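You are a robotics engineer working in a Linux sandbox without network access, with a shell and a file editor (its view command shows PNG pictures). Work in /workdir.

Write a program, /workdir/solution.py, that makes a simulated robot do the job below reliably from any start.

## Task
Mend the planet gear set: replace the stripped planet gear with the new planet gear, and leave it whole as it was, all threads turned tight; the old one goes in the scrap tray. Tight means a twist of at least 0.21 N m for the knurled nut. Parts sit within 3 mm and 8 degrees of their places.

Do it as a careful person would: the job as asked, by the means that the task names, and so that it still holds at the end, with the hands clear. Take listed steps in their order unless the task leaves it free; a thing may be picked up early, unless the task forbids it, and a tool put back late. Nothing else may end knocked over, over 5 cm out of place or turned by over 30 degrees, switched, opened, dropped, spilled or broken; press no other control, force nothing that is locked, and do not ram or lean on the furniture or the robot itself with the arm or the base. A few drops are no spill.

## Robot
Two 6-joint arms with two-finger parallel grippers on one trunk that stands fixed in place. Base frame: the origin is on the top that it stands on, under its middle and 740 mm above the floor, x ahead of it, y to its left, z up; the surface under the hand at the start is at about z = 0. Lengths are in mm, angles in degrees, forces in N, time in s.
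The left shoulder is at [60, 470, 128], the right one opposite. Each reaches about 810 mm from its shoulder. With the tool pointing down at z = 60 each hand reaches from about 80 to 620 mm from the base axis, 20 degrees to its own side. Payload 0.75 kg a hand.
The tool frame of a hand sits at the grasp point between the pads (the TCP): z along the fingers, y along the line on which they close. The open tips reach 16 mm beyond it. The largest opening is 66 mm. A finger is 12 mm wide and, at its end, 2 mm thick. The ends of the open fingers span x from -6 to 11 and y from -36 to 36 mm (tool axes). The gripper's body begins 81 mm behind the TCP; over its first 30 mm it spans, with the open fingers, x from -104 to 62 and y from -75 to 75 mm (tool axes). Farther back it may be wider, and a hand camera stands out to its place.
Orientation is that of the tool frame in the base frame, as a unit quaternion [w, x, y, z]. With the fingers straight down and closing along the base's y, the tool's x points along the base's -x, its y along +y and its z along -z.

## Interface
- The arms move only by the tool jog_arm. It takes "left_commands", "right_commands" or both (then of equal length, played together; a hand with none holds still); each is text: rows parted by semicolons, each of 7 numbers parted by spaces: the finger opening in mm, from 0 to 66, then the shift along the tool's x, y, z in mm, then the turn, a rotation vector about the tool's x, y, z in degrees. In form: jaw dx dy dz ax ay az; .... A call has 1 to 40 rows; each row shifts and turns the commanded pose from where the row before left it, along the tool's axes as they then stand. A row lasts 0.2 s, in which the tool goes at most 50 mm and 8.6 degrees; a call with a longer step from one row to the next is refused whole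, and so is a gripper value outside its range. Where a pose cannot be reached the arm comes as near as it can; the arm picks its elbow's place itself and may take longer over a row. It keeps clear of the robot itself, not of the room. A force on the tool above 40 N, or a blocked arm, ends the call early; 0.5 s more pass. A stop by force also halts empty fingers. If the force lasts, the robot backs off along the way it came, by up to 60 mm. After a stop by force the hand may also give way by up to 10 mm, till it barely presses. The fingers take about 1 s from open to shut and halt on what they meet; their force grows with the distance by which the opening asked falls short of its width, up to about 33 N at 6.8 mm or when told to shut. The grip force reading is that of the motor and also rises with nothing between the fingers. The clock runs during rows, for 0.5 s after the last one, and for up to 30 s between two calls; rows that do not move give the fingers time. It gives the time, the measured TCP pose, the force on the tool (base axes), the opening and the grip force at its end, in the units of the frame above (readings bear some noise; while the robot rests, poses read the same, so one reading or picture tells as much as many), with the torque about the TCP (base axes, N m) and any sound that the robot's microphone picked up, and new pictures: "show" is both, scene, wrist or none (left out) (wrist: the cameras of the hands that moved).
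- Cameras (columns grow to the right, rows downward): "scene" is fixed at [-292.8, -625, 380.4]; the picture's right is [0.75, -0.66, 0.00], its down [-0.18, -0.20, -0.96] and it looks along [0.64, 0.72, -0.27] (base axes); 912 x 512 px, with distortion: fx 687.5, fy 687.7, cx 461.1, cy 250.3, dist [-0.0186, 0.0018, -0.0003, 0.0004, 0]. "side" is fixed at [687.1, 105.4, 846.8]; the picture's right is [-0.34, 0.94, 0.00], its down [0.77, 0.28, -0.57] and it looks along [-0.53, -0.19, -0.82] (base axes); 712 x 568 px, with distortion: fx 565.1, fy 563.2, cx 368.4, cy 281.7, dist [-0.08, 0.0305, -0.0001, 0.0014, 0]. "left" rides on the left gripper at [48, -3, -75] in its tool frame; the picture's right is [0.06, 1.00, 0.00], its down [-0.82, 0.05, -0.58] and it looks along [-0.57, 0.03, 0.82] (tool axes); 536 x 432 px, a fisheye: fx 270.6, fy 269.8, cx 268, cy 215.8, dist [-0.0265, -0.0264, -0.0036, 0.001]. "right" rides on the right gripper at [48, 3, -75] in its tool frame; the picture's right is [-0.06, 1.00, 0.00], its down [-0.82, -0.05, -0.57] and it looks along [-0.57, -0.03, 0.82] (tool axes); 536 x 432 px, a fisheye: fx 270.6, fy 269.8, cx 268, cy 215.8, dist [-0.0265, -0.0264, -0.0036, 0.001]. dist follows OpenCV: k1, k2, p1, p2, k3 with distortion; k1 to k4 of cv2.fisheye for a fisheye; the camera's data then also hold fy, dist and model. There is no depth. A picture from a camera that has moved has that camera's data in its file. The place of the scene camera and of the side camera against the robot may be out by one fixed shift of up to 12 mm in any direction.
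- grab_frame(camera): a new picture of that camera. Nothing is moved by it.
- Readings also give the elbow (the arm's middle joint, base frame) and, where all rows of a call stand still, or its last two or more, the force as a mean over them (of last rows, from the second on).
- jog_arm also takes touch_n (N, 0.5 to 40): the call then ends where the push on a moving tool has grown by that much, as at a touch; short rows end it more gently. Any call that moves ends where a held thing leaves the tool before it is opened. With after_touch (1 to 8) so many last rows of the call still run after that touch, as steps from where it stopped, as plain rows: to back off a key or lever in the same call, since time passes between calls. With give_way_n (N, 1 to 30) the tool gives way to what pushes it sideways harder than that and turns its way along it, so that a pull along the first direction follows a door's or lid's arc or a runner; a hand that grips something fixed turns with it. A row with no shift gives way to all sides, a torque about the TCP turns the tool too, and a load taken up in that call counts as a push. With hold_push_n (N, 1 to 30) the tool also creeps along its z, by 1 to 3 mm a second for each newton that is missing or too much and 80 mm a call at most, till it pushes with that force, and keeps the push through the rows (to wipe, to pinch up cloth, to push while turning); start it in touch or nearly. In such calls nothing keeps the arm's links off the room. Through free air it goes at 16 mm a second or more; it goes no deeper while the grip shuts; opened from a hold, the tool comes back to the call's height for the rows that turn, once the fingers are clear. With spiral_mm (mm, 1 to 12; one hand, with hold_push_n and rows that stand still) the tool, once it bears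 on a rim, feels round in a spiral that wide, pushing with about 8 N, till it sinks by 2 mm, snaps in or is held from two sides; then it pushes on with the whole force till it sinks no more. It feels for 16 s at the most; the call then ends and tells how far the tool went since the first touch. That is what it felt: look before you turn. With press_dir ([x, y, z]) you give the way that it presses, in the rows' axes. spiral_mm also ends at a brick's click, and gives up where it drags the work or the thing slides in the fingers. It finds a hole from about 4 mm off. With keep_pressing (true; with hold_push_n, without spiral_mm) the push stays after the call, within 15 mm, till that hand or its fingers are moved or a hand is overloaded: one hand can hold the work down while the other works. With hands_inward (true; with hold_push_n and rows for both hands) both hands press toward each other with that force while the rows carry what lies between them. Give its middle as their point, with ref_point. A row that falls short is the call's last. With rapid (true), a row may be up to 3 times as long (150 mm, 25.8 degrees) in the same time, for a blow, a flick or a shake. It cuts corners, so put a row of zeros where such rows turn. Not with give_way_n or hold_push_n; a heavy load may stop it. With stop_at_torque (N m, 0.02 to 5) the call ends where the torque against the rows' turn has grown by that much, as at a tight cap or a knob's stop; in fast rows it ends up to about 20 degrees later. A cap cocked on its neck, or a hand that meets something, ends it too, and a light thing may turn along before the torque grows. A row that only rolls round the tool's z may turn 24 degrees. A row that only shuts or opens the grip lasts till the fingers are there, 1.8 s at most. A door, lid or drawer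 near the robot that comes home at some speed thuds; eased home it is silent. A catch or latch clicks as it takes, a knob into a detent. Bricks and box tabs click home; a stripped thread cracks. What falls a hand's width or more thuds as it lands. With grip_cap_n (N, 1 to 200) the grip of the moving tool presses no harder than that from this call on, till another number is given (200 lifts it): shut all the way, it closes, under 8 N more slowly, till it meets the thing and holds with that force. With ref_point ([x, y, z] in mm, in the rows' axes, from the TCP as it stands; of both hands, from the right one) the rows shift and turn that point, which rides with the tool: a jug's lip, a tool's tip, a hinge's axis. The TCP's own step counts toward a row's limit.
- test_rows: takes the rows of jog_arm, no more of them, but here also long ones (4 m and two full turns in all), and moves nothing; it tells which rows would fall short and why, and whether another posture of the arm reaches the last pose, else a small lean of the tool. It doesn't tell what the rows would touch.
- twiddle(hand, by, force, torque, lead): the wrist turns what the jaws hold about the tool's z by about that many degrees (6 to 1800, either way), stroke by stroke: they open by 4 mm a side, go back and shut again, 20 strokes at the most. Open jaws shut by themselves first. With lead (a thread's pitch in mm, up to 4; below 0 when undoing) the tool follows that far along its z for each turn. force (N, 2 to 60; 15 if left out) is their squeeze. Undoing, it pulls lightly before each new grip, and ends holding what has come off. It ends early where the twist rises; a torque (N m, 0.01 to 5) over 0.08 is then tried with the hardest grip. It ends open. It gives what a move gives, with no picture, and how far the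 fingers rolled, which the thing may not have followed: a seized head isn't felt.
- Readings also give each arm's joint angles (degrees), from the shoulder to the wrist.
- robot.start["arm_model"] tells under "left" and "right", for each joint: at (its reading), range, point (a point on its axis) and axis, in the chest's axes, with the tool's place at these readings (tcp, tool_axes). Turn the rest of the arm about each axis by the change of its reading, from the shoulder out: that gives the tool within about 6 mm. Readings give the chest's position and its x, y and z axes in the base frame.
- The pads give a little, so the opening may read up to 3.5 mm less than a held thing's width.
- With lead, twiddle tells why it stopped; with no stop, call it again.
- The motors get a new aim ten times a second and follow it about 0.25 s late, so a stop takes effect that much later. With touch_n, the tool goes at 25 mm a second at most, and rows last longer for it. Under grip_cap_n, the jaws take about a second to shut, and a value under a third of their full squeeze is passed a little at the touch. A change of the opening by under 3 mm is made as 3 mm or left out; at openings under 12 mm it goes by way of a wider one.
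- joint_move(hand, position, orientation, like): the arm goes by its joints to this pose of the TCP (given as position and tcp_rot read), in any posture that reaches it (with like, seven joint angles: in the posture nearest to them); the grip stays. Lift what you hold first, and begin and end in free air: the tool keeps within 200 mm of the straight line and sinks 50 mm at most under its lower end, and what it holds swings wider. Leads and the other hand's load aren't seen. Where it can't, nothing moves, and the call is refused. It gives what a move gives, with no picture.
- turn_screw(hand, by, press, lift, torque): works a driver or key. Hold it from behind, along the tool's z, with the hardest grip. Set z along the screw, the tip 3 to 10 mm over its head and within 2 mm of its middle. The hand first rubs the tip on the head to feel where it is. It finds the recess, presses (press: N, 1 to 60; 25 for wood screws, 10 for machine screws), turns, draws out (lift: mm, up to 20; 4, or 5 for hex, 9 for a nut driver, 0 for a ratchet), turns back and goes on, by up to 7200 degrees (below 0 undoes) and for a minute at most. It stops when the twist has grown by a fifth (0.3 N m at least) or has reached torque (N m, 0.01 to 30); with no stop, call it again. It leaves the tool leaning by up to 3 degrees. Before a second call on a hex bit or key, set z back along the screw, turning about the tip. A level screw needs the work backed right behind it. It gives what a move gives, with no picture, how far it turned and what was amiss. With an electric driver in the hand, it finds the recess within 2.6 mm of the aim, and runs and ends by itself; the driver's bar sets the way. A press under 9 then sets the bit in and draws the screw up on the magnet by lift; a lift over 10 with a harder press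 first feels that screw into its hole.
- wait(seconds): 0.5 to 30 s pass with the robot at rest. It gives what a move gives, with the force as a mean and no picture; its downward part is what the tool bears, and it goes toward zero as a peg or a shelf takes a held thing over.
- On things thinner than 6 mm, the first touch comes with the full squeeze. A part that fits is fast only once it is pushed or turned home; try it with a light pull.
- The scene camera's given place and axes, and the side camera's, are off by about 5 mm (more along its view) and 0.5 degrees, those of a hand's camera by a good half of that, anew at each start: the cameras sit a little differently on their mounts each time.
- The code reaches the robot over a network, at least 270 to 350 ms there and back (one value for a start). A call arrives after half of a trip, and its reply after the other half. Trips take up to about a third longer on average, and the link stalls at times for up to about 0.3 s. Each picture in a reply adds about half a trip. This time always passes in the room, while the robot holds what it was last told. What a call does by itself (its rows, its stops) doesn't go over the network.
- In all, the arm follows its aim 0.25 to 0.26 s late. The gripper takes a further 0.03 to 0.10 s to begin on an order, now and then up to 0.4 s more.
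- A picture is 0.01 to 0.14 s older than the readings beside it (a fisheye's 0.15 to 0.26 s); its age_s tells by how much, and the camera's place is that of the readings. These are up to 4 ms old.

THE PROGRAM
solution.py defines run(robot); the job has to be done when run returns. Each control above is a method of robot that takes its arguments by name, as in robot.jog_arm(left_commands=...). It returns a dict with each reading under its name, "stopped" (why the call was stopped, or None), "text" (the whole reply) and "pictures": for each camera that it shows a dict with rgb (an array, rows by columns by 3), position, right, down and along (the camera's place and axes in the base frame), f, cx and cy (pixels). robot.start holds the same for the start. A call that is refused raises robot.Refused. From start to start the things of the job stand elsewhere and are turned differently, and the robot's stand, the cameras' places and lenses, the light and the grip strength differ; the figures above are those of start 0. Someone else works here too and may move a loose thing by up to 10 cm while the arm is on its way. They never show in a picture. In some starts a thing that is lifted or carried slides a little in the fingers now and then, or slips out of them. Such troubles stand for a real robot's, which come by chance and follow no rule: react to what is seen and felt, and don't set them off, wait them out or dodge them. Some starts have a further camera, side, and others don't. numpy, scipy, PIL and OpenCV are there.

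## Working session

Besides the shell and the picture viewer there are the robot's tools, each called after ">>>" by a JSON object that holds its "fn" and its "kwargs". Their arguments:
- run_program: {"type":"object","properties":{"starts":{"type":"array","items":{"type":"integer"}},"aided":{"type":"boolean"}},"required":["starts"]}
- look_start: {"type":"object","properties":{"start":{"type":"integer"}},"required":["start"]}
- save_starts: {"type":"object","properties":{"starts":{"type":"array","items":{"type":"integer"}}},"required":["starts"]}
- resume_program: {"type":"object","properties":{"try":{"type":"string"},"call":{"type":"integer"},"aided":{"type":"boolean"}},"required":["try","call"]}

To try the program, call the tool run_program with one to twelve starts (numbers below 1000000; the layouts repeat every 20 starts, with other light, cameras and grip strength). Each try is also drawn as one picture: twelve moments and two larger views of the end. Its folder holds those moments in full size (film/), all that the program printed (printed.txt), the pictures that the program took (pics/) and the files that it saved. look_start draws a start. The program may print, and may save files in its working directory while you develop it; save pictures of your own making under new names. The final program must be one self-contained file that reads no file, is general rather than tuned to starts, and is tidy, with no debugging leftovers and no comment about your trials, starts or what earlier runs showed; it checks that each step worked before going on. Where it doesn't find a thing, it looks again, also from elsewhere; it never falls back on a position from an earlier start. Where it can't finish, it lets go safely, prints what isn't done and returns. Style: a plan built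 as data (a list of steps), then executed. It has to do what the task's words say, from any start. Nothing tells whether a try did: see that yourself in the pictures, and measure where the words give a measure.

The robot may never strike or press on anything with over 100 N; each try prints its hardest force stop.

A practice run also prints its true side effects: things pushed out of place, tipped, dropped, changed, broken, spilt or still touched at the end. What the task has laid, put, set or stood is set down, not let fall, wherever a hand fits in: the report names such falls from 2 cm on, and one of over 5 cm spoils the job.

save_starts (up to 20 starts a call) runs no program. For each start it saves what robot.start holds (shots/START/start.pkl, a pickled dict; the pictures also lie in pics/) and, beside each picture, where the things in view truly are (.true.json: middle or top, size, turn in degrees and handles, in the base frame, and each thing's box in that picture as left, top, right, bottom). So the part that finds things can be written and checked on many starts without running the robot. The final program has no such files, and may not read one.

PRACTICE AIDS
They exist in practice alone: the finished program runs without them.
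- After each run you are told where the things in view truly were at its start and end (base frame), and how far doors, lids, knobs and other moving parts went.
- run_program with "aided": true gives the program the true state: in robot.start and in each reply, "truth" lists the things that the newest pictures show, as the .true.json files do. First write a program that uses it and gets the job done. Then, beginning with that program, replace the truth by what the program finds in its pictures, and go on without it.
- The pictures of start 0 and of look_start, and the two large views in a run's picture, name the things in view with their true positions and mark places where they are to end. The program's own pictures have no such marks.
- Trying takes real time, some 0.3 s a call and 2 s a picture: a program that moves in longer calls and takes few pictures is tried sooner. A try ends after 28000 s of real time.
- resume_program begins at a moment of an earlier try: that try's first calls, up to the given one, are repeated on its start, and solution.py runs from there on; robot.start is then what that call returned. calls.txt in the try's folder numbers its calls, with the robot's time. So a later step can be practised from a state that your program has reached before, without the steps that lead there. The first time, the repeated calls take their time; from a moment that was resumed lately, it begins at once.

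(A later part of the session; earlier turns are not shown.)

```bash
cd /workdir && cat src/a_geom.py src/b_model.py
```

```text
"""Mends a planet gear set: strips it down, swaps the stripped gear for the new one and builds it up again.

The parts are found and followed by laying simple solid models on the pictures. The gear set on its
bolted-down base also serves as the landmark against which the arms' readings are corrected.
Lengths are in mm and angles in degrees; a pose is a 4 x 4 matrix in the base frame.
"""
import itertools
from collections import namedtuple
from functools import cached_property

import cv2
import numpy as np
from numpy.linalg import inv, norm
from scipy.ndimage import binary_opening, distance_transform_edt, gaussian_filter1d, maximum_filter
from scipy.spatial.transform import Rotation

# ---------------------------------------------------------------- geometry


def frame(rotation=np.eye(3), position=(0, 0, 0)):
    pose = np.eye(4)
    pose[:3, :3], pose[:3, 3] = rotation, position
    return pose


def shift(x=0.0, y=0.0, z=0.0):
    return frame(position=(x, y, z))


def raised(pose, by):
    return shift(z=by) @ pose


def at_height(pose, height):
    return raised(pose, height - pose[2, 3])


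def turn(vector):
    return Rotation.from_rotvec(np.array(vector, float), degrees=True).as_matrix()


def turn_of(rotation):
    return Rotation.from_matrix(rotation[:3, :3]).as_rotvec(degrees=True)


def yawed(angle):
    return frame(turn((0, 0, angle)))


def pitched(angle):
    return frame(turn((0, angle, 0)))


def yaw_of(pose):
    return np.degrees(np.arctan2(-pose[0, 1], pose[1, 1]))


def tilt_of(pose):
    return np.degrees(np.arccos(min(1.0, abs(pose[2, 2]))))


def levelled(pose):
    return shift(*pose[:3, 3]) @ yawed(yaw_of(pose))


def bearing(vector):
    return np.degrees(np.arctan2(vector[1], vector[0]))


def wrap(angle, period=360.0):
    return (angle + period / 2) % period - period / 2


def carry(pose, points):
    return np.asarray(points, float) @ pose[:3, :3].T + pose[:3, 3]


def nudged(pose, step):
    """The pose shifted by step[:3] and turned about its own origin by step[3:]."""
    return frame(turn(step[3:]) @ pose[:3, :3], pose[:3, 3] + step[:3])


def gap(goal, pose):
    """The step that nudges pose onto goal."""
    return np.r_[goal[:3, 3] - pose[:3, 3], turn_of(goal[:3, :3] @ pose[:3, :3].T)]


def spread(doubts, pose=np.eye(4)):
    """The covariance of a step that is in doubt by so much along and about the axes of a pose."""
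    axes = np.kron(np.eye(2), pose[:3, :3])
    return axes * np.square(doubts) @ axes.T


def apart(one, other):
    """The level distance between two poses."""
    return norm(one[:2, 3] - other[:2, 3])


def unit(vectors):
    return vectors / (norm(vectors, axis=-1, keepdims=True) + 1e-9)


def round_about(angles):
    """Level unit vectors at these angles (radians)."""
    return np.stack([np.cos(angles), np.sin(angles)], -1)


# ---------------------------------------------------------------- the parts

# Rough colours: only the direction of the change from one surface to the next is used.
PAINT = {
    "bench": (100, 155, 120), "plate": (40, 62, 92), "steel": (205, 205, 205), "race": (120, 120, 120),
    "carrier": (105, 102, 102), "black": (20, 20, 22), "flank": (30, 48, 40), "seal": (170, 50, 40),
    "cream": (230, 220, 198), "cream teeth": (100, 115, 90), "brown": (145, 85, 40), "brown teeth": (50, 60, 40),
    "blue": (55, 100, 175), "navy": (30, 55, 100), "gold": (190, 145, 40), "brass": (160, 125, 40),
    "nut": (135, 132, 135), "knurl": (100, 140, 115), "bore": (70, 100, 85), "red": (170, 50, 40),
}
# Hues that the pixels are sorted into, as the logarithms of red and of blue over green.
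TINTS = {"green": (-0.45, -0.23), "pale": (0.01, -0.05), "blue": (-0.27, 0.23), "yellow": (0.04, -0.44),
         "brown": (0.29, -0.33), "red": (0.6, -0.13)}

# An upright cylinder (size: its radius) or block (size: half its length and width, and its turn).
# The rim of a faint one shows only in some lights.
Solid = namedtuple("Solid", "x y size foot top face wall toothed faint", defaults=(None, False, False))
PIN_CIRCLE = 34.0
PIN_ANGLES = (0, 120, 240)
PINS = PIN_CIRCLE * round_about(np.radians(PIN_ANGLES))
TEETH = 28
TOOTH_RADII = (22.5, 21.0, 19.3)  # at the tip, halfway up and at the root
TRAY_RIM = (64.5, 79.5, 35.0)  # half its width, half its length, its height
TRAY_FLOOR = (52.0, 67.0, 4.0)


def mark(x, y, radius, height, paint, layer=1):
    """A patch on a top face; higher layers cover lower ones."""
    return Solid(x, y, radius, height, height + 0.01 * layer, paint)


def placed(solids, x, y, z):
    return [s._replace(x=s.x + x, y=s.y + y, foot=s.foot + z, top=s.top + z) for s in solids]


def carrier_solids():
    solids = [Solid(0, 0, (55.8, 55.8, 0), 0, 8.1, "plate", "plate"), Solid(0, 0, 40, 8.1, 32, "black", "black"),
              Solid(0, 0, 49, 32, 44.4, "carrier", "flank"),
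              mark(0, 0, 47, 44.4, "black"), mark(0, 0, 45.4, 44.4, "carrier", 2),
              Solid(0, 0, 8.5, 44.4, 61, None), Solid(0, 0, 6, 61, 94, None)]
    for x, y in itertools.product((-46, 46), repeat=2):
        solids += [Solid(x, y, 6.4, 8.1, 9.3, "steel", "plate"), Solid(x, y, 4.6, 9.3, 13, None)]
    for x, y in PINS:
        solids += [Solid(x, y, 8.1, 44.4, 46, "gold", "carrier"),
                   Solid(x, y, 4, 46, 59.5, None), Solid(x, y, 2.5, 59.5, 66.5, None)]
    return solids


def gear_solids(paint, toothed=True):
    return [Solid(0, 0, TOOTH_RADII[0 if toothed else 1], 0, 14, paint, paint + " teeth", toothed),
            mark(0, 0, 10.86, 14, "race")._replace(faint=True),
            mark(0, 0, 9.29, 14, "seal", 2), mark(0, 0, 6.93, 14, "race", 3)]


def retainer_solids():
    solids = [Solid(0, 0, 12, 0, 12, "blue", "navy"), mark(0, 0, 6.5, 12, None)]
    for (x, y), angle in zip(PINS, PIN_ANGLES):
        solids += [Solid(x / 2, y / 2, (PIN_CIRCLE / 2, 6.05, angle), 0, 3, "blue", "navy"),
                   Solid(x, y, 7.85, 0, 3, "blue", "navy"), mark(x, y, 3.2, 3, None)]
    return solids


def collar_solids():
    return [Solid(0, 0, 10.3, 0.7, 9.5, "brass", "brass"), mark(0, 0, 6.5, 9.5, None)]


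def nut_solids():
    return [Solid(0, 0, 14.75, 0, 11, "nut", "knurl"), mark(0, 0, 6.25, 11, "bore")]


def gear_set_solids():
    gears = [solid for x, y in PINS for solid in placed(gear_solids("cream", False), x, y, 46)]
    stack = placed(retainer_solids(), 0, 0, 61) + placed(collar_solids(), 0, 0, 73) + placed(nut_solids(), 0, 0, 84)
    return carrier_solids() + gears + stack


def tray_solids():
    solids = [Solid(0, 0, (*TRAY_FLOOR[:2], 0), 0, TRAY_FLOOR[2], "red", "red")]
    for side, (reach, half, foot, top) in itertools.product((-1, 1), ((54, 1, 4, 32), (64.5, 4.5, 32, 35))):
        solids += [Solid(side * (reach - half), 0, (half, reach + 12, 0), foot, top, "red", "red"),
                   Solid(0, side * (reach + 15 - half), (reach - 3, half, 0), foot, top, "red", "red")]
    return solids


class Shape:
    """Solids that move as one, with points along their rims. A paint of None hides but is not looked for."""

    def __init__(self, solids):
        self.solids = solids
        self.height = max(s.top for s in solids)
        self.toothed = solids[0].toothed
        self.paints = np.array([[PAINT.get(p, (np.nan,) * 3) for p in (s.wall, s.face)] for s in solids])
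        rims = [(np.c_[xy, np.full(len(xy), z)], np.c_[out, np.zeros(len(xy))],
                 np.full(len(xy), index), np.full(len(xy), upper))
                for index, solid in enumerate(solids) if solid.face and not solid.faint
                for xy, out in [self.outline(solid)]
                for z, upper in ((solid.top, 1), (solid.foot, 0)) if upper or (solid.wall and not solid.toothed)]
        self.points, self.outward, self.owner, self.upper = map(np.concatenate, zip(*rims))
        self.radius = norm(self.points[:, :2], axis=1).max()

    @staticmethod
    def outline(solid):
        """Points round a solid, seen from above, and the outward direction at each."""
        middle = np.array([solid.x, solid.y])
        if solid.toothed:
            tip, half, root = TOOTH_RADII
            radius, lean = np.tile([(tip, half, root, half), (0, 1.2, 0, -1.2)], TEETH)
            angles = np.linspace(0, 2 * np.pi, 4 * TEETH, endpoint=False)
            return radius[:, None] * round_about(angles), round_about(angles + lean)
        if np.isscalar(solid.size):
            out = round_about(np.linspace(0, 2 * np.pi, 12 * int(1.4 + solid.size / 5.3), endpoint=False))
            return middle + solid.size * out, out
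        half, axes = solid.size[:2], turn((0, 0, solid.size[2]))[:2, :2].T
        sides = [(middle + sign * half[k] * axes[k] + along * half[1 - k] * axes[1 - k], sign * axes[k])
                 for k in (0, 1) for sign in (-1, 1) for along in np.linspace(-0.9, 0.9, int(half[1 - k] / 1.83))]
        return tuple(map(np.array, zip(*sides)))

    def hit(self, eye, rays):
        """For each ray: how far off it meets this shape, which solid, and whether on its top."""
        def slab(low, high, start, way):
            a, b = (low - start) / (way + 1e-12), (high - start) / (way + 1e-12)
            return np.minimum(a, b), np.maximum(a, b)

        flat = rays[:, :2]
        square = (flat ** 2).sum(1) + 1e-18
        ranges, tops = [], []
        for solid in self.solids:
            start = eye[:2] - (solid.x, solid.y)
            if np.isscalar(solid.size):
                middle = -(flat @ start) / square
                chord = middle ** 2 - (start @ start - solid.size ** 2) / square
                half = np.sign(chord) * np.sqrt(abs(chord))
                enter, leave = middle - half, middle + half
            else:
                axes = turn((0, 0, solid.size[2]))[:2, :2].T
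                (a, b), (c, d) = (slab(-h, h, start @ axis, flat @ axis) for h, axis in zip(solid.size, axes))
                enter, leave = np.maximum(a, c), np.minimum(b, d)
            above, below = slab(solid.foot, solid.top, eye[2], rays[:, 2])
            first = np.maximum(enter, above)
            ranges.append(np.where((first < np.minimum(leave, below)) & (first > 0), first, np.inf))
            tops.append(above > enter)
            if solid.toothed:
                x, y = (start + flat * above[:, None]).T
                phase = abs(wrap(np.arctan2(y, x) * TEETH / (2 * np.pi), 1))
                tops[-1] &= np.hypot(x, y) < np.interp(phase, (0.12, 0.25, 0.33), TOOTH_RADII)
        which, each = np.argmin(ranges, 0), np.arange(len(rays))
        return np.array(ranges)[which, each], which, np.array(tops)[which, each].astype(int)


# How a thing looks: its shape, the hues of its main face, and the turn after which it looks the same again.
Looks = namedtuple("Looks", "shape tints period")
SOUND_GEAR = Looks(Shape(gear_solids("cream")), ("pale",), 360 / TEETH)
LOOKS = {
    "gear set": Looks(Shape(gear_set_solids()), ("blue",), 360),
    "carrier": Looks(Shape(carrier_solids()), ("blue",), 360),
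    "second gear": SOUND_GEAR, "third gear": SOUND_GEAR, "new gear": SOUND_GEAR,
    "old gear": Looks(Shape(gear_solids("brown")), ("brown", "yellow"), 360 / TEETH),
    "retainer": Looks(Shape(retainer_solids()), ("blue",), 120),
    "collar": Looks(Shape(collar_solids()), ("yellow", "brown"), 0),
    "nut": Looks(Shape(nut_solids()), ("pale",), 0),
    "tray": Looks(Shape(tray_solids()), ("red",), 180),
}

# How a part is handled: the height of its seat, the top of the pin or stud that it slides on, its width in
# the fingers, how far over its foot the fingertips hold it, and how far along the tool's x its axis then lies.
Part = namedtuple("Part", "seat entry width tips offset")
GEAR = Part(46.0, 67.0, 43.0, 3.0, 2.0)
PARTS = {"old gear": GEAR, "new gear": GEAR, "retainer": Part(61.0, 96.0, 23.0, 5.0, 2.0),
         "collar": Part(73.5, 96.0, 20.0, 2.0, 2.0), "nut": Part(83.3, 96.0, 29.0, 2.0, 0.0)}
THREAD_PITCH = 1.5
THREAD_START = 92.3  # the height of the nut's foot where its thread takes hold

# A finger's outline as the hand's camera sees it (tool axes, y from the pad outward).
FINGER = np.array([(17.2, 21.7, -30), (7.9, 2.15, 16), (7.9, 0, 16), (-1.9, 0, 16), (-18.6, 4.6, -30)])
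FINGER_ROOT = np.array([(-32, 8, -66), (0, 60, -66), (28, 60, -40), (22, 22, -36)])
# Cuts through a finger: z, from x, to x, thickness.
FINGER_CUTS = ((16, -3, 9, 2), (6, -6, 11, 7), (-10, -12, 14, 14), (-30, -19, 18, 22), (-50, -28, 26, 42))


def hand_points(opening):
    """Points on the underside of the hand, in tool axes."""
    fingers = [(x, side * (opening / 2 + y), z) for z, back, front, thick in FINGER_CUTS for side in (1, -1)
               for x in np.linspace(back, front, 4) for y in np.linspace(0, thick, 3)]
    camera = itertools.product((30, 50, 70), (-20, 0, 20), (-60,))
    body = itertools.product(np.linspace(-104, 62, 9), np.linspace(-75, 75, 9), (-81,))
    return np.array([*fingers, *camera, *body], float)
```

```bash
cd /workdir && cat src/c_vision.py
```

```text
# ---------------------------------------------------------------- seeing

Edges = namedtuple("Edges", "points tangents contrast")
Fit = namedtuple("Fit", "pose support count covariance")


def best_of(fits):
    return max(fits, key=lambda fit: fit.support * fit.count / (fit.count + 10))


class View:
    """One picture and its lens."""

    def __init__(self, picture):
        self.rgb = picture["rgb"].astype(np.float32)
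        self.focal = np.array([picture["f"], picture.get("fy", picture["f"])])
        self.centre = np.array([picture["cx"], picture["cy"]])
        self.dist = np.array(picture.get("dist", np.zeros(5)), float)
        self.fisheye = picture.get("model") == "fisheye"
        axes = np.c_[picture["right"], picture["down"], picture["along"]]
        self.pose = frame(Rotation.from_matrix(axes).as_matrix(), picture["position"])
        self.open = np.zeros(self.rgb.shape[:2], np.uint8)
        self.open[3:-3, 3:-3] = 1
        if self.fisheye:
            rows, columns = np.indices(self.open.shape)
            self.open[np.hypot(columns - self.centre[0], rows - self.centre[1]) > 0.97 * self.centre[0]] = 0

    def bend(self, angle):
        """Distance from the picture's middle, in focal lengths, of a ray at this angle to the axis."""
        if self.fisheye:
            return angle * np.polyval(np.r_[self.dist[3::-1], 1], angle ** 2)
        slope = np.tan(np.minimum(angle, 0.9))
        return slope * np.polyval(np.r_[self.dist[[4, 1, 0]], 1], slope ** 2)

    def pixels(self, points):
        seen = carry(inv(self.pose), points)
        off = np.hypot(seen[..., :1], seen[..., 1:2]) + 1e-9
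        angle = np.minimum(np.arctan2(off, seen[..., 2:]), 1.45)
        return self.centre + self.focal * seen[..., :2] * (self.bend(angle) / off)

    def rays(self, pixels):
        flat = (pixels - self.centre) / self.focal
        angles = np.linspace(0, 1.45 if self.fisheye else 0.9, 800)
        angle = np.interp(norm(flat, axis=-1, keepdims=True), self.bend(angles), angles)
        return np.concatenate([unit(flat) * np.sin(angle), np.cos(angle)], -1) @ self.pose[:3, :3].T

    def ground(self, pixels, height):
        """Where these pixels lie on a level plane."""
        rays, eye = self.rays(np.asarray(pixels, float)), self.pose[:3, 3]
        return eye + rays * (height - eye[2]) / np.minimum(rays[..., 2:], -1e-3)

    def pixel_size(self, point):
        return norm(point - self.pose[:3, 3]) / self.focal[0]

    def sample(self, pixels, image):
        grid = pixels.astype(np.float32).reshape(len(pixels), -1, 2)
        blend = cv2.INTER_NEAREST if image.dtype == np.uint8 else cv2.INTER_LINEAR
        return cv2.remap(image, grid, None, blend).reshape(pixels.shape[:-1] + image.shape[2:])

    def shows(self, pixels):
        return self.sample(pixels, self.open) > 0

    def hide_fingers(self, tool, opening):
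        for side in (1, -1):
            outline = (np.r_[FINGER, FINGER_ROOT, FINGER[:1]] + (0, opening / 2, 0)) * (1, side, 1)
            dense = np.concatenate([np.linspace(a, b, 6) for a, b in zip(outline, outline[1:])])
            polygon = [self.pixels(carry(tool, dense)).round().astype(np.int32)]
            cv2.fillPoly(self.open, polygon, 0)
            cv2.polylines(self.open, polygon, True, 0, 7)

    @cached_property
    def hues(self):
        """Each pixel's place in TINTS, or -1 where it is too dark; the bench shows the colour cast."""
        smooth = cv2.GaussianBlur(self.rgb, (0, 0), 0.8) + 8
        tint = np.log(smooth[..., ::2] / smooth[..., 1:2])
        bench = (norm(tint - TINTS["green"], axis=2) < 0.25) & (smooth[..., 1] > 70)
        if bench.any():
            tint = tint - np.median(tint[bench], axis=0) + TINTS["green"]
        hues = np.argmin([norm(tint - centre, axis=2) for centre in TINTS.values()], axis=0)
        return np.where(smooth.max(2) < np.where(hues < 2, 68, 36), -1, hues)

    def tinted(self, *tints):
        return np.isin(self.hues, [list(TINTS).index(tint) for tint in tints]) * self.open

    @cached_property
    def slopes(self):
        """The picture's change along its rows and its columns, evened out in strength."""
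        blurred = cv2.GaussianBlur(self.rgb, (0, 0), 1.5)
        slopes = [cv2.Sobel(blurred, cv2.CV_32F, *order, scale=1 / 8) for order in ((1, 0), (0, 1))]
        size = np.sqrt((slopes[0] ** 2 + slopes[1] ** 2).sum(2, keepdims=True)) + 5
        return [slope / size * self.open[..., None] for slope in slopes]

    def trace(self, pixels, scene):
        """What each pixel shows of a list of (shape, pose): the entry, its solid, top or not, the colour."""
        rays, count = self.rays(pixels), len(pixels)
        nearest, paint = np.full(count, np.inf), np.tile(np.array(PAINT["bench"], float), (count, 1))
        entry, solid, upper = np.full((3, count), -1)
        for index, (shape, pose) in enumerate(scene):
            reach, which, top = shape.hit(carry(inv(pose), self.pose[:3, 3]), rays @ pose[:3, :3])
            won = reach < nearest
            nearest[won], entry[won], solid[won], upper[won] = reach[won], index, which[won], top[won]
            paint[won] = shape.paints[which[won], top[won]]
        return entry, solid, upper, paint

    def across(self, points, tangents):
        """Pixels of points on an edge, and the edge's normals there."""
        pixels = self.pixels(points)
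        return pixels, unit((self.pixels(points + 0.1 * tangents) - pixels)[:, ::-1] * (-1, 1))

    def phased(self, shape, pose):
        """The pose, for a gear turned so that its teeth fall on those in the picture."""
        if not shape.toothed:
            return pose
        angles = np.linspace(0, 2 * np.pi, 6 * TEETH, endpoint=False)
        ring = np.c_[TOOTH_RADII[1] * round_about(angles), np.full(len(angles), shape.height)]
        pixels = self.pixels(carry(pose, ring))
        red = self.sample(pixels, self.rgb)[:, 0]
        wave = (red - gaussian_filter1d(red, 4, mode="wrap")) * self.shows(pixels) @ np.exp(1j * TEETH * angles)
        return pose @ yawed(np.angle(wave, deg=True) / TEETH)

    def edges(self, wanted, others):
        """The rims of the wanted (shape, pose) entries that should show, and the change of colour at each."""
        wanted = [(shape, self.phased(shape, pose)) for shape, pose in wanted]
        rims = [(carry(pose, shape.points), np.cross((0, 0, 1), shape.outward) @ pose[:3, :3].T,
                 np.full(len(shape.owner), index), shape.owner, shape.upper)
                for index, (shape, pose) in enumerate(wanted)]
        points, tangents, entry, owner, upper = map(np.concatenate, zip(*rims))
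        pixels, normals = self.across(points, tangents)
        traced = self.trace(np.concatenate([pixels + k * normals for k in (-0.2, -1.0, 1.0)]), wanted + others)
        own, inside, outside = zip(*(np.split(t, 3) for t in traced))
        contrast = np.nan_to_num(outside[3] - inside[3])
        keep = (own[0] == entry) & (own[1] == owner) & (own[2] == upper) & (norm(contrast, axis=1) > 35)
        keep &= ((inside[2] == upper) | (upper == 0)) & self.shows(pixels)
        return Edges(points[keep], tangents[keep], unit(contrast[keep]))

    def scan(self, edges, reach):
        """Looks across each edge, up to reach pixels; gives the three best places and their strengths."""
        pixels, normals = self.across(edges.points, edges.tangents)
        ticks = np.arange(-int(2 * reach) - 5, int(2 * reach) + 6)
        grid = (pixels[:, None, None] + normals[:, None, None] * ticks[:, None, None] / 2
                + (normals[:, ::-1] * (1, -1))[:, None, None] * np.linspace(-1, 1, 3)[:, None])
        profile = (self.sample(grid, self.rgb).mean(2) * edges.contrast[:, None]).sum(2)
        slope = gaussian_filter1d(profile, 1.4, axis=1, order=1)
        before, here, after = slope[:, 3:-5], slope[:, 4:-4], slope[:, 5:-3]
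        offset = (ticks[4:-4] + 0.5 * (before - after) / np.minimum(before - 2 * here + after, -1e-6)) / 2
        peaks = np.where((here >= before) & (here > after) & (here > 1.2) & (abs(offset) < reach + 1), here, 0)
        best = np.argsort(-peaks, axis=1)[:, :3]
        strength, offset = np.take_along_axis(peaks, best, 1), np.take_along_axis(offset, best, 1)
        places = (pixels * normals).sum(1)[:, None] + np.where(strength > 0, offset, 1e3)
        return normals, places, strength / (strength[:, :1] + 1.5)

    def search(self, edges, pose, span, yaws=(0,), heights=(0,)):
        """The level shift (up to span mm), turn and lift of a pose under which its edges match best."""
        if len(edges.points) < 12:
            return pose
        points, tangents, contrast = (values[::1 + len(values) // 200] for values in edges)
        pitch = max(2.2 * self.pixel_size(points.mean(0)), span / 60)
        ticks = pitch * np.arange(-int(span / pitch), int(span / pitch) + 1)
        shifts = np.array([(x, y, 0) for x in ticks for y in ticks if np.hypot(x, y) <= span])
        best = (-np.inf, pose)
        for yaw, height in itertools.product(yaws, heights):
            turned = nudged(pose, np.r_[0, 0, height, 0, 0, yaw])
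            moved = carry(turned @ inv(pose), points)
            normals = self.across(moved, tangents @ turn((0, 0, yaw)).T)[1]
            pixels = self.pixels(moved + shifts[:, None])
            match = sum(np.einsum("spc,pc->sp", self.sample(pixels, slope), contrast * normals[:, [k]])
                        for k, slope in enumerate(self.slopes))
            score = (match * abs(match)).mean(1)
            if score.max() > best[0]:
                best = (score.max(), shift(*shifts[score.argmax()]) @ turned)
        return best[1]

    def align(self, edges_at, start, expected, doubt, reaches=(6, 4, 2.5, 2)):
        """Moves a pose till its edges lie on the picture's; doubt (a covariance) ties it to the expected one."""
        pose, prior = start, inv(doubt)
        for reach in reaches:
            edges = edges_at(pose)
            if len(edges.points) < 10:
                return Fit(expected, 0.0, 0, doubt)
            normals, places, strength = self.scan(edges, reach)
            own = carry(inv(pose), edges.points)

            def along(candidate):
                return (self.pixels(carry(candidate, own)) * normals).sum(1)

            slopes = np.array([along(nudged(pose, 0.05 * e)) - along(pose) for e in np.eye(6)]).T / 0.05
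            for width in np.geomspace(0.7 * reach, max(0.6, 0.25 * reach), 6):
                misses = places - along(pose)[:, None]
                weights = strength / (1 + (misses / width) ** 2) ** 2
                miss, weight = (np.take_along_axis(a, weights.argmax(1)[:, None], 1)[:, 0] for a in (misses, weights))
                weighted = slopes.T * weight / 0.8 ** 2
                firmness = weighted @ slopes + prior
                pose = nudged(pose, np.linalg.solve(firmness, weighted @ miss + prior @ gap(expected, pose)))
        good = abs(miss) < 1
        self.debug = (self.pixels(carry(pose, own)), normals, miss, good)  # DEV
        return Fit(pose, good.mean(), good.sum(), inv(firmness))

    def likeness(self, looks, pose, others):
        """From 0 to 1: how far a thing's face has its hue here, and the bench around it that of the bench."""
        outline = self.pixels(carry(pose, looks.shape.points * (1.3, 1.3, 1)))
        pixels = np.array(list(itertools.product(*np.linspace(outline.min(0), outline.max(0), 40).T)))
        entry, _, _, paint = self.trace(pixels, [(looks.shape, pose)] + others)
        if (entry == 0).sum() < 0.5 * (self.trace(pixels, [(looks.shape, pose)])[0] == 0).sum():
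            return 0.0
        face = self.shows(pixels) & (entry == 0) & (paint == looks.shape.paints[0, 1]).all(1)
        bench = self.shows(pixels) & (entry < 0)
        hued, green = (self.sample(pixels, self.tinted(*tints)) for tints in (looks.tints, ["green"]))
        return min(hued[face].sum() / (face.sum() + 5), 1.3 * (green[bench].sum() + 60) / (bench.sum() + 60))

    def patches(self, looks, others):
        """Where on the bench there are patches of a thing's hue and of about its size, the likeliest first."""
        hued = self.tinted(*looks.tints)
        hued[hued > 0] = self.trace(np.argwhere(hued)[:, ::-1], others)[0] < 0
        stats, middles = cv2.connectedComponentsWithStats(hued)[2:]
        found = []
        for (_, _, width, height, area), middle in zip(stats[1:], middles[1:]):
            place = self.ground(middle, looks.shape.solids[0].top * 0.8)
            share = max(width, height) * self.pixel_size(place) / (2 * looks.shape.radius)
            if area > 15 and 0.25 < share < 2.5 and place[0] > -50 and norm(place) < 700:
                found.append((abs(np.log(share)), tuple(place[:2])))
        return [place for _, place in sorted(found)[:10]]

    def recognise(self, looks, guess, span, others):
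        """The pose of a thing that lies level within span mm of the guess, or None."""
        def edges_at(pose):
            return self.edges([(looks.shape, pose)], others)

        twists = np.unique(min(looks.period, 30) * np.linspace(-0.4, 0.4, 5))
        fits = []
        for yaw in np.arange(0, max(looks.period, 1), 30):
            start = guess @ yawed(wrap(yaw, max(looks.period, 1)))
            start = self.search(edges_at(start), start, span, twists)
            fits.append(self.align(edges_at, start, start, spread((10, 10, 1.5, 0.7, 0.7, 10)), (4, 2.5, 2)))
            if fits[-1].support > 0.85 and fits[-1].count > 40:
                break
        fit = best_of(fits)
        clear = fit.support > 0.55 and fit.count > min(45, len(looks.shape.points) / 3.8)
        return levelled(fit.pose) if clear and self.likeness(looks, fit.pose, others) > 0.5 else None

    def upended(self, looks, guess, others):
        """The pose of a round part that stands on its rim about where it would show if it lay at the guess, or None."""
        shape = looks.shape
        middle = self.ground(self.pixels(guess[:3, 3] + (0, 0, 0.8 * shape.height)), guess[2, 3] + shape.radius)
        ticks = shape.radius * np.linspace(-1.6, 1.6, 40)
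        pixels = self.pixels(middle + [(x, y, 0) for x in ticks for y in ticks if np.hypot(x, y) < ticks[-1]])
        free = self.shows(pixels) & (self.trace(pixels, others)[0] < 0)
        hued, ground = (self.sample(pixels, self.tinted(*tints)) for tints in (looks.tints, ["green", "red"]))
        votes, rays = 1.0 * hued - 2.0 * ground, self.rays(pixels)
        if free.mean() < 0.7 or ground.mean() < 0.4 or rays[:, 2].mean() > -0.6:
            return None

        def match(pose):
            """How well what faces up has the part's hue, and what lies around has not. Steep sides mirror the bench."""
            reach, which, face = shape.hit(carry(inv(pose), self.pose[:3, 3]), rays @ pose[:3, :3])
            inside = np.isfinite(reach)
            telling = free & (~inside | (which == 0) & (face == (tilt_of(pose) < 45)))
            seen, meant = votes[telling], inside[telling]
            return unit(seen - seen.mean()) @ unit(meant - meant.mean())

        def fitted(pose):
            for scale in 0.7 ** np.arange(9):
                pose = max((nudged(pose, np.r_[x * shape.radius / 3, y * shape.radius / 3, 0, 0, 0, 60 * yaw])
                            for x, y, yaw in itertools.product((0, -scale, scale), repeat=3)),
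                           key=lambda centred: match(centred @ shift(z=-shape.height / 2)))
            return pose @ shift(z=-shape.height / 2)

        on_rim, flat = fitted(shift(*middle) @ pitched(90)), fitted(raised(guess, shape.height / 2))
        self.match, self.flat = match(on_rim), match(flat)  # DEV
        return on_rim if match(on_rim) > max(0.78, match(flat)) else None


def finger_edges(tool, opening):
    points, tangents = [], []
    for side, (first, last, count) in itertools.product((1, -1), ((0, 1, 16), (2, 3, 8), (3, 4, 16))):
        a, b = (FINGER[[first, last]] + (0, opening / 2, 0)) * (1, side, 1)
        points += [a + (b - a) * k for k in np.linspace(0.15, 0.88, count)]
        tangents += [side * unit(b - a)] * count
    contrast = unit(np.subtract(PAINT["bench"], PAINT["black"]))
    return Edges(carry(tool, points), np.array(tangents) @ tool[:3, :3].T, np.tile(contrast, (len(points), 1)))
```

```bash
cd /workdir && cat src/d_arm.py
```

```text
# ---------------------------------------------------------------- the arms

DOWN = frame(np.diag([-1.0, 1.0, -1.0]))
WIDE = 66.0
TIP = 16.0
ROLL_LIMIT = 160.0


class Trouble(Exception):
    """A step did not work out."""


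class Chain:
    """The joints of one arm."""

    def __init__(self, start, hand):
        model, chest = start["arm_model"][hand], frame(np.transpose(start["chest axes"]), start["chest position"])
        self.used = [k for k, (low, high) in enumerate(model["range"]) if high > low]
        self.zero = np.array(model["at"])[self.used]
        self.points = carry(chest, model["point"])[self.used]
        self.axes = unit(np.array(model["axis"])[self.used] @ chest[:3, :3].T)
        self.tool = chest @ frame(np.transpose(model["tool_axes"]), model["tcp"])
        self.tool[:3, :3] = Rotation.from_matrix(self.tool[:3, :3]).as_matrix()
        self.shoulder, elbow, wrist = self.points[[1, 2, 4]]
        self.length = norm(elbow - self.shoulder) + norm(wrist - elbow)
        self.hand_length = norm(self.tool[:3, 3] - wrist)

    def forward(self, joints):
        """The tool's pose, and how it changes with each degree of each joint."""
        link, axes, points = np.eye(4), [], []
        for axis, point, rotation in zip(self.axes, self.points, turn(self.axes * (joints - self.zero)[:, None])):
            axes.append(link[:3, :3] @ axis)
            points.append(carry(link, point))
            link = link @ frame(rotation, point - rotation @ point)
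        tool = link @ self.tool
        return tool, np.c_[np.radians(np.cross(axes, tool[:3, 3] - points)), axes].T

    def inverse(self, pose, joints):
        for _ in range(80):
            tool, slopes = self.forward(joints)
            miss = gap(pose, tool)
            if abs(miss).max() < 0.005:
                return joints
            step = np.linalg.lstsq(slopes, miss, rcond=1e-4)[0]
            joints = joints + step / max(1, abs(step).max() / 10)
        raise Trouble("a place is out of the arm's reach")


class Arm:
    """One arm, with what it has learnt of its friction and of the error in its readings."""

    def __init__(self, robot, hand):
        self.robot, self.hand, self.chain = robot, hand, Chain(robot.start, hand)
        self.jaw = WIDE
        self.aim = None  # the commanded pose, where known
        self.mount = None  # the camera's pose in the tool frame
        self.sighting = None  # the readings when the tool's true pose was last seen
        self.lags = []
        self.errors, self.doubt = np.zeros(31), np.eye(31)
        self.note(robot.start)

    def note(self, reply):
        w, x, y, z = reply[self.hand + "_tcp_rot"]
        self.reply, self.opening = reply, reply[self.hand + "_opening"]
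        self.read = frame(Rotation.from_quat([x, y, z, w]).as_matrix(), reply[self.hand + "_position"])
        self.joints = self.chain.inverse(self.read, np.array(reply[self.hand + "_joint angles"])[self.chain.used])

    def error_terms(self, joints):
        """The readings' error is taken as a constant, joint offsets, a drift with position and a turn of it all."""
        tool, slopes = self.chain.forward(joints)
        offset = tool[:3, 3] - (200, 0, 100)
        drift = np.kron(offset / 100, np.diag([0.8] * 3 + [0.3] * 3))
        swing = np.r_[np.radians(np.cross((0, 0, 1), offset)), 0, 0, 1]
        return np.c_[np.diag([12.0] * 3 + [4.0] * 3), 0.7 * slopes, drift, swing]

    def learn(self, pose, covariance):
        """Takes in a sighting of where the tool truly is (a Kalman filter's update)."""
        if self.sighting is not None:
            self.doubt[:6, :6] += np.eye(6) * 0.05 ** 2 * (0.1 + norm(gap(self.read, self.sighting)) / 100)
        terms, noise = self.error_terms(self.joints), 6 * covariance + spread([0.15] * 3 + [0.12] * 3)
        gain = self.doubt @ terms.T @ inv(terms @ self.doubt @ terms.T + noise)
        self.errors = self.errors + gain @ (gap(pose, self.read) - terms @ self.errors)
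        self.doubt = self.doubt - gain @ terms @ self.doubt
        self.sighting = self.read

    @property
    def pose(self):
        return nudged(self.read, self.error_terms(self.joints) @ self.errors)

    @property
    def twist(self):
        """The torque against a clockwise turn, in N m."""
        return -self.read[:3, 2] @ self.reply[self.hand + "_torque"]

    def heading(self, pose):
        """The yaw of the hand there, with its wrist unrolled."""
        return bearing(pose[:3, 3] - self.chain.shoulder)

    def roll_at(self, pose):
        return wrap(yaw_of(pose) - self.heading(pose))

    def span(self, pose):
        """From the shoulder to the wrist, when the hand is at this place with the fingers down."""
        return pose[:3, 3] + gap(self.read, self.pose)[:3] + (0, 0, self.chain.hand_length) - self.chain.shoulder

    def strain(self, pose):
        """The share of its length that the arm needs for this place."""
        return norm(self.span(pose)) / self.chain.length

    def aloft(self, pose, height):
        """The pose raised to this height, or as far toward it as the arm gets."""
        x, y, z = self.span(pose)
        headroom = np.sqrt(max((0.965 * self.chain.length) ** 2 - x * x - y * y, 0)) - z
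        return raised(pose, max(0, min(height - pose[2, 3], headroom)))

    def reaches(self, pose):
        return self.strain(pose) < 0.965 and norm(pose[:2, 3] - self.chain.shoulder[:2]) > 160

    def joints_for(self, pose):
        joints = self.joints
        for _ in range(3):
            joints = wrap(self.chain.inverse(nudged(pose, -self.error_terms(joints) @ self.errors), joints))
        return joints

    def stretch(self, joints):
        return norm((self.chain.forward(joints)[0][:3, 3] - self.chain.shoulder)[:2]) / 460

    @staticmethod
    def usual_lead(stretch):
        return np.array([(-0.2, -2.55 * stretch, -0.65, -0.07, -0.3, -0.2),
                         (0.2, 0.5 - 0.8 * stretch, 0.2, 0.07, 0.22, 0.2)])

    def lead(self, joints, ways):
        """How far each joint's command has to run ahead when it turns up (1), down (-1) or rests (0)."""
        stretch = self.stretch(joints)
        total, weight = np.zeros((2, 6)), np.full((2, 6), 0.4)
        for age, (then, turned, surplus) in enumerate(reversed(self.lags[-80:])):
            share = 0.93 ** age * np.exp(-0.5 * ((then - stretch) / 0.15) ** 2) * np.array([turned < 0, turned > 0])
            total, weight = total + share * surplus, weight + share
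        down, up = self.usual_lead(stretch) + total / weight
        return (up + down) / 2 + ways * (up - down) / 2

    def relax(self):
        """Commands the pose at which the arm rests, so that it presses on nothing and the command is known."""
        aim = self.chain.forward(self.joints + self.lead(self.joints, 0))[0]
        x, y, z, w = Rotation.from_matrix(aim[:3, :3]).as_quat()
        self.note(self.robot.joint_move(hand=self.hand, position=aim[:3, 3].tolist(), orientation=[w, x, y, z],
                                        like=self.reply[self.hand + "_joint angles"]))
        self.aim = aim
        self.went_through()

    def went_through(self):
        """False after a stop on torque; any other stop is trouble, and so is a row that fell short."""
        reason = "the arm cannot get there" if "out of reach" in self.reply["text"] else self.reply["stopped"]
        if reason:
            self.aim = None
            if "torque" not in reason:
                raise Trouble(reason)
        return not reason

    def commands(self, aims):
        """The rows that step the command through these poses."""
        steps = [inv(before) @ after for before, after in zip([self.aim, *aims], aims)]
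        rows = [" ".join(f"{value:.4f}" for value in (self.jaw, *step[:3, 3], *turn_of(step))) for step in steps]
        return {self.hand + "_commands": "; ".join(rows)}

    def play(self, aims, rest=1, **options):
        """Goes through these poses, a row each, and rests for some more rows; says whether it got through."""
        aims = aims + aims[-1:] * rest
        for first in range(0, len(aims), 40):
            batch = aims[first:first + 40]
            self.note(self.robot.jog_arm(**self.commands(batch), **options))
            self.aim = batch[-1]
            if not self.went_through():
                return False
        return True

    def is_allowed(self, goal):
        """Whether the robot would take the hand to this true pose, coming from above."""
        if self.aim is None:
            self.relax()
        ahead = shift(230, self.chain.shoulder[1] / 3, 200)
        aims = [ahead @ yawed(self.heading(ahead) + roll) @ DOWN
                for roll in np.linspace(self.roll_at(self.pose), self.roll_at(goal), 4)]
        aims.append(nudged(goal, gap(self.read, self.pose)))
        return "fall short" not in self.robot.test_rows(**self.commands(aims))["text"]

    def move(self, goal, pace=25.0, free=True):
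        """Goes straight to a true pose, at pace mm a row. A free move touches nothing, and shows the friction."""
        if self.aim is None:
            self.relax()
        first, last = self.joints, self.joints_for(goal)
        start, end = (self.chain.forward(joints)[0][:3, 3] for joints in (first, last))
        count = int(np.ceil(max(1.5 * norm(end - start) / pace, abs(last - first)[[0, 3, 5]].sum() / 4.5,
                                abs((last - first)[[1, 2, 4]].sum()) / 3, 2)))
        path = [first]
        for share in (1 - np.cos(np.linspace(0, np.pi, count + 1)[1:])) / 2:
            between = first + share * (last - first)
            rotation = self.chain.forward(between)[0][:3, :3]
            path.append(self.chain.inverse(frame(rotation, start + share * (end - start)), between))
        ways = np.clip(np.diff(path, axis=0) * count / 0.03, -1, 1)
        commands = [joints + self.lead(joints, way) for joints, way in zip(path, [ways[0], *ways])]
        self.play([self.chain.forward(joints)[0] for joints in commands])
        if free:
            way = np.trunc(ways[-1])
            turned = way * (((self.joints - first) * way > 0.08) | ((last - first) * way > 0.15))
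            usual = self.usual_lead(self.stretch(last))
            surplus = commands[-1] - self.joints - np.where(turned > 0, usual[1], usual[0])
            self.lags.append((self.stretch(last), turned, np.clip(surplus, -1, 1)))

    def is_at(self, goal, within):
        miss = gap(goal, self.pose)
        return norm(miss[:2]) < within and abs(miss[2]) < 1.5 * within and norm(miss[3:5]) < 1.5 * within

    def settle(self, goal, within=0.8):
        """Goes to a pose, and a few times again till it is this near."""
        for _ in range(4):
            self.move(goal, pace=8)
            if self.is_at(goal, within):
                break

    def roll(self, angle, rise=0.0, pace=22.0, **options):
        """Turns the last joint alone, anticlockwise from above; says whether it got there."""
        if self.aim is None:
            self.relax()
        joints = self.chain.inverse(raised(self.aim, rise), self.joints)
        way = np.eye(6)[5] * np.sign(self.chain.forward(joints)[1][5, 5])
        angles = np.linspace(0, angle, int(np.ceil(abs(angle) / pace)) + 1)
        return self.play([self.chain.forward(joints + way * a)[0] for a in angles], **options)

    def set_jaw(self, opening):
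        if self.aim is None:
            self.relax()
        self.jaw = opening
        self.play([self.aim], rest=2)

    def view(self):
        """A picture from the hand. In the first one, the fingers show how the camera sits."""
        view = View(self.robot.grab_frame(camera=self.hand)["pictures"][self.hand])
        mount = self.mount
        if mount is None:
            fit = view.align(lambda tool: finger_edges(tool, self.opening), self.read, self.read,
                             spread([3] * 3 + [0.25] * 3), (24, 18, 12, 6, 3, 2))
            mount = inv(self.read) @ view.pose
            if fit.support > 0.8:
                mount = self.mount = inv(fit.pose) @ view.pose
        view.pose = self.pose @ mount
        view.hide_fingers(self.pose, self.opening)
        return view
```

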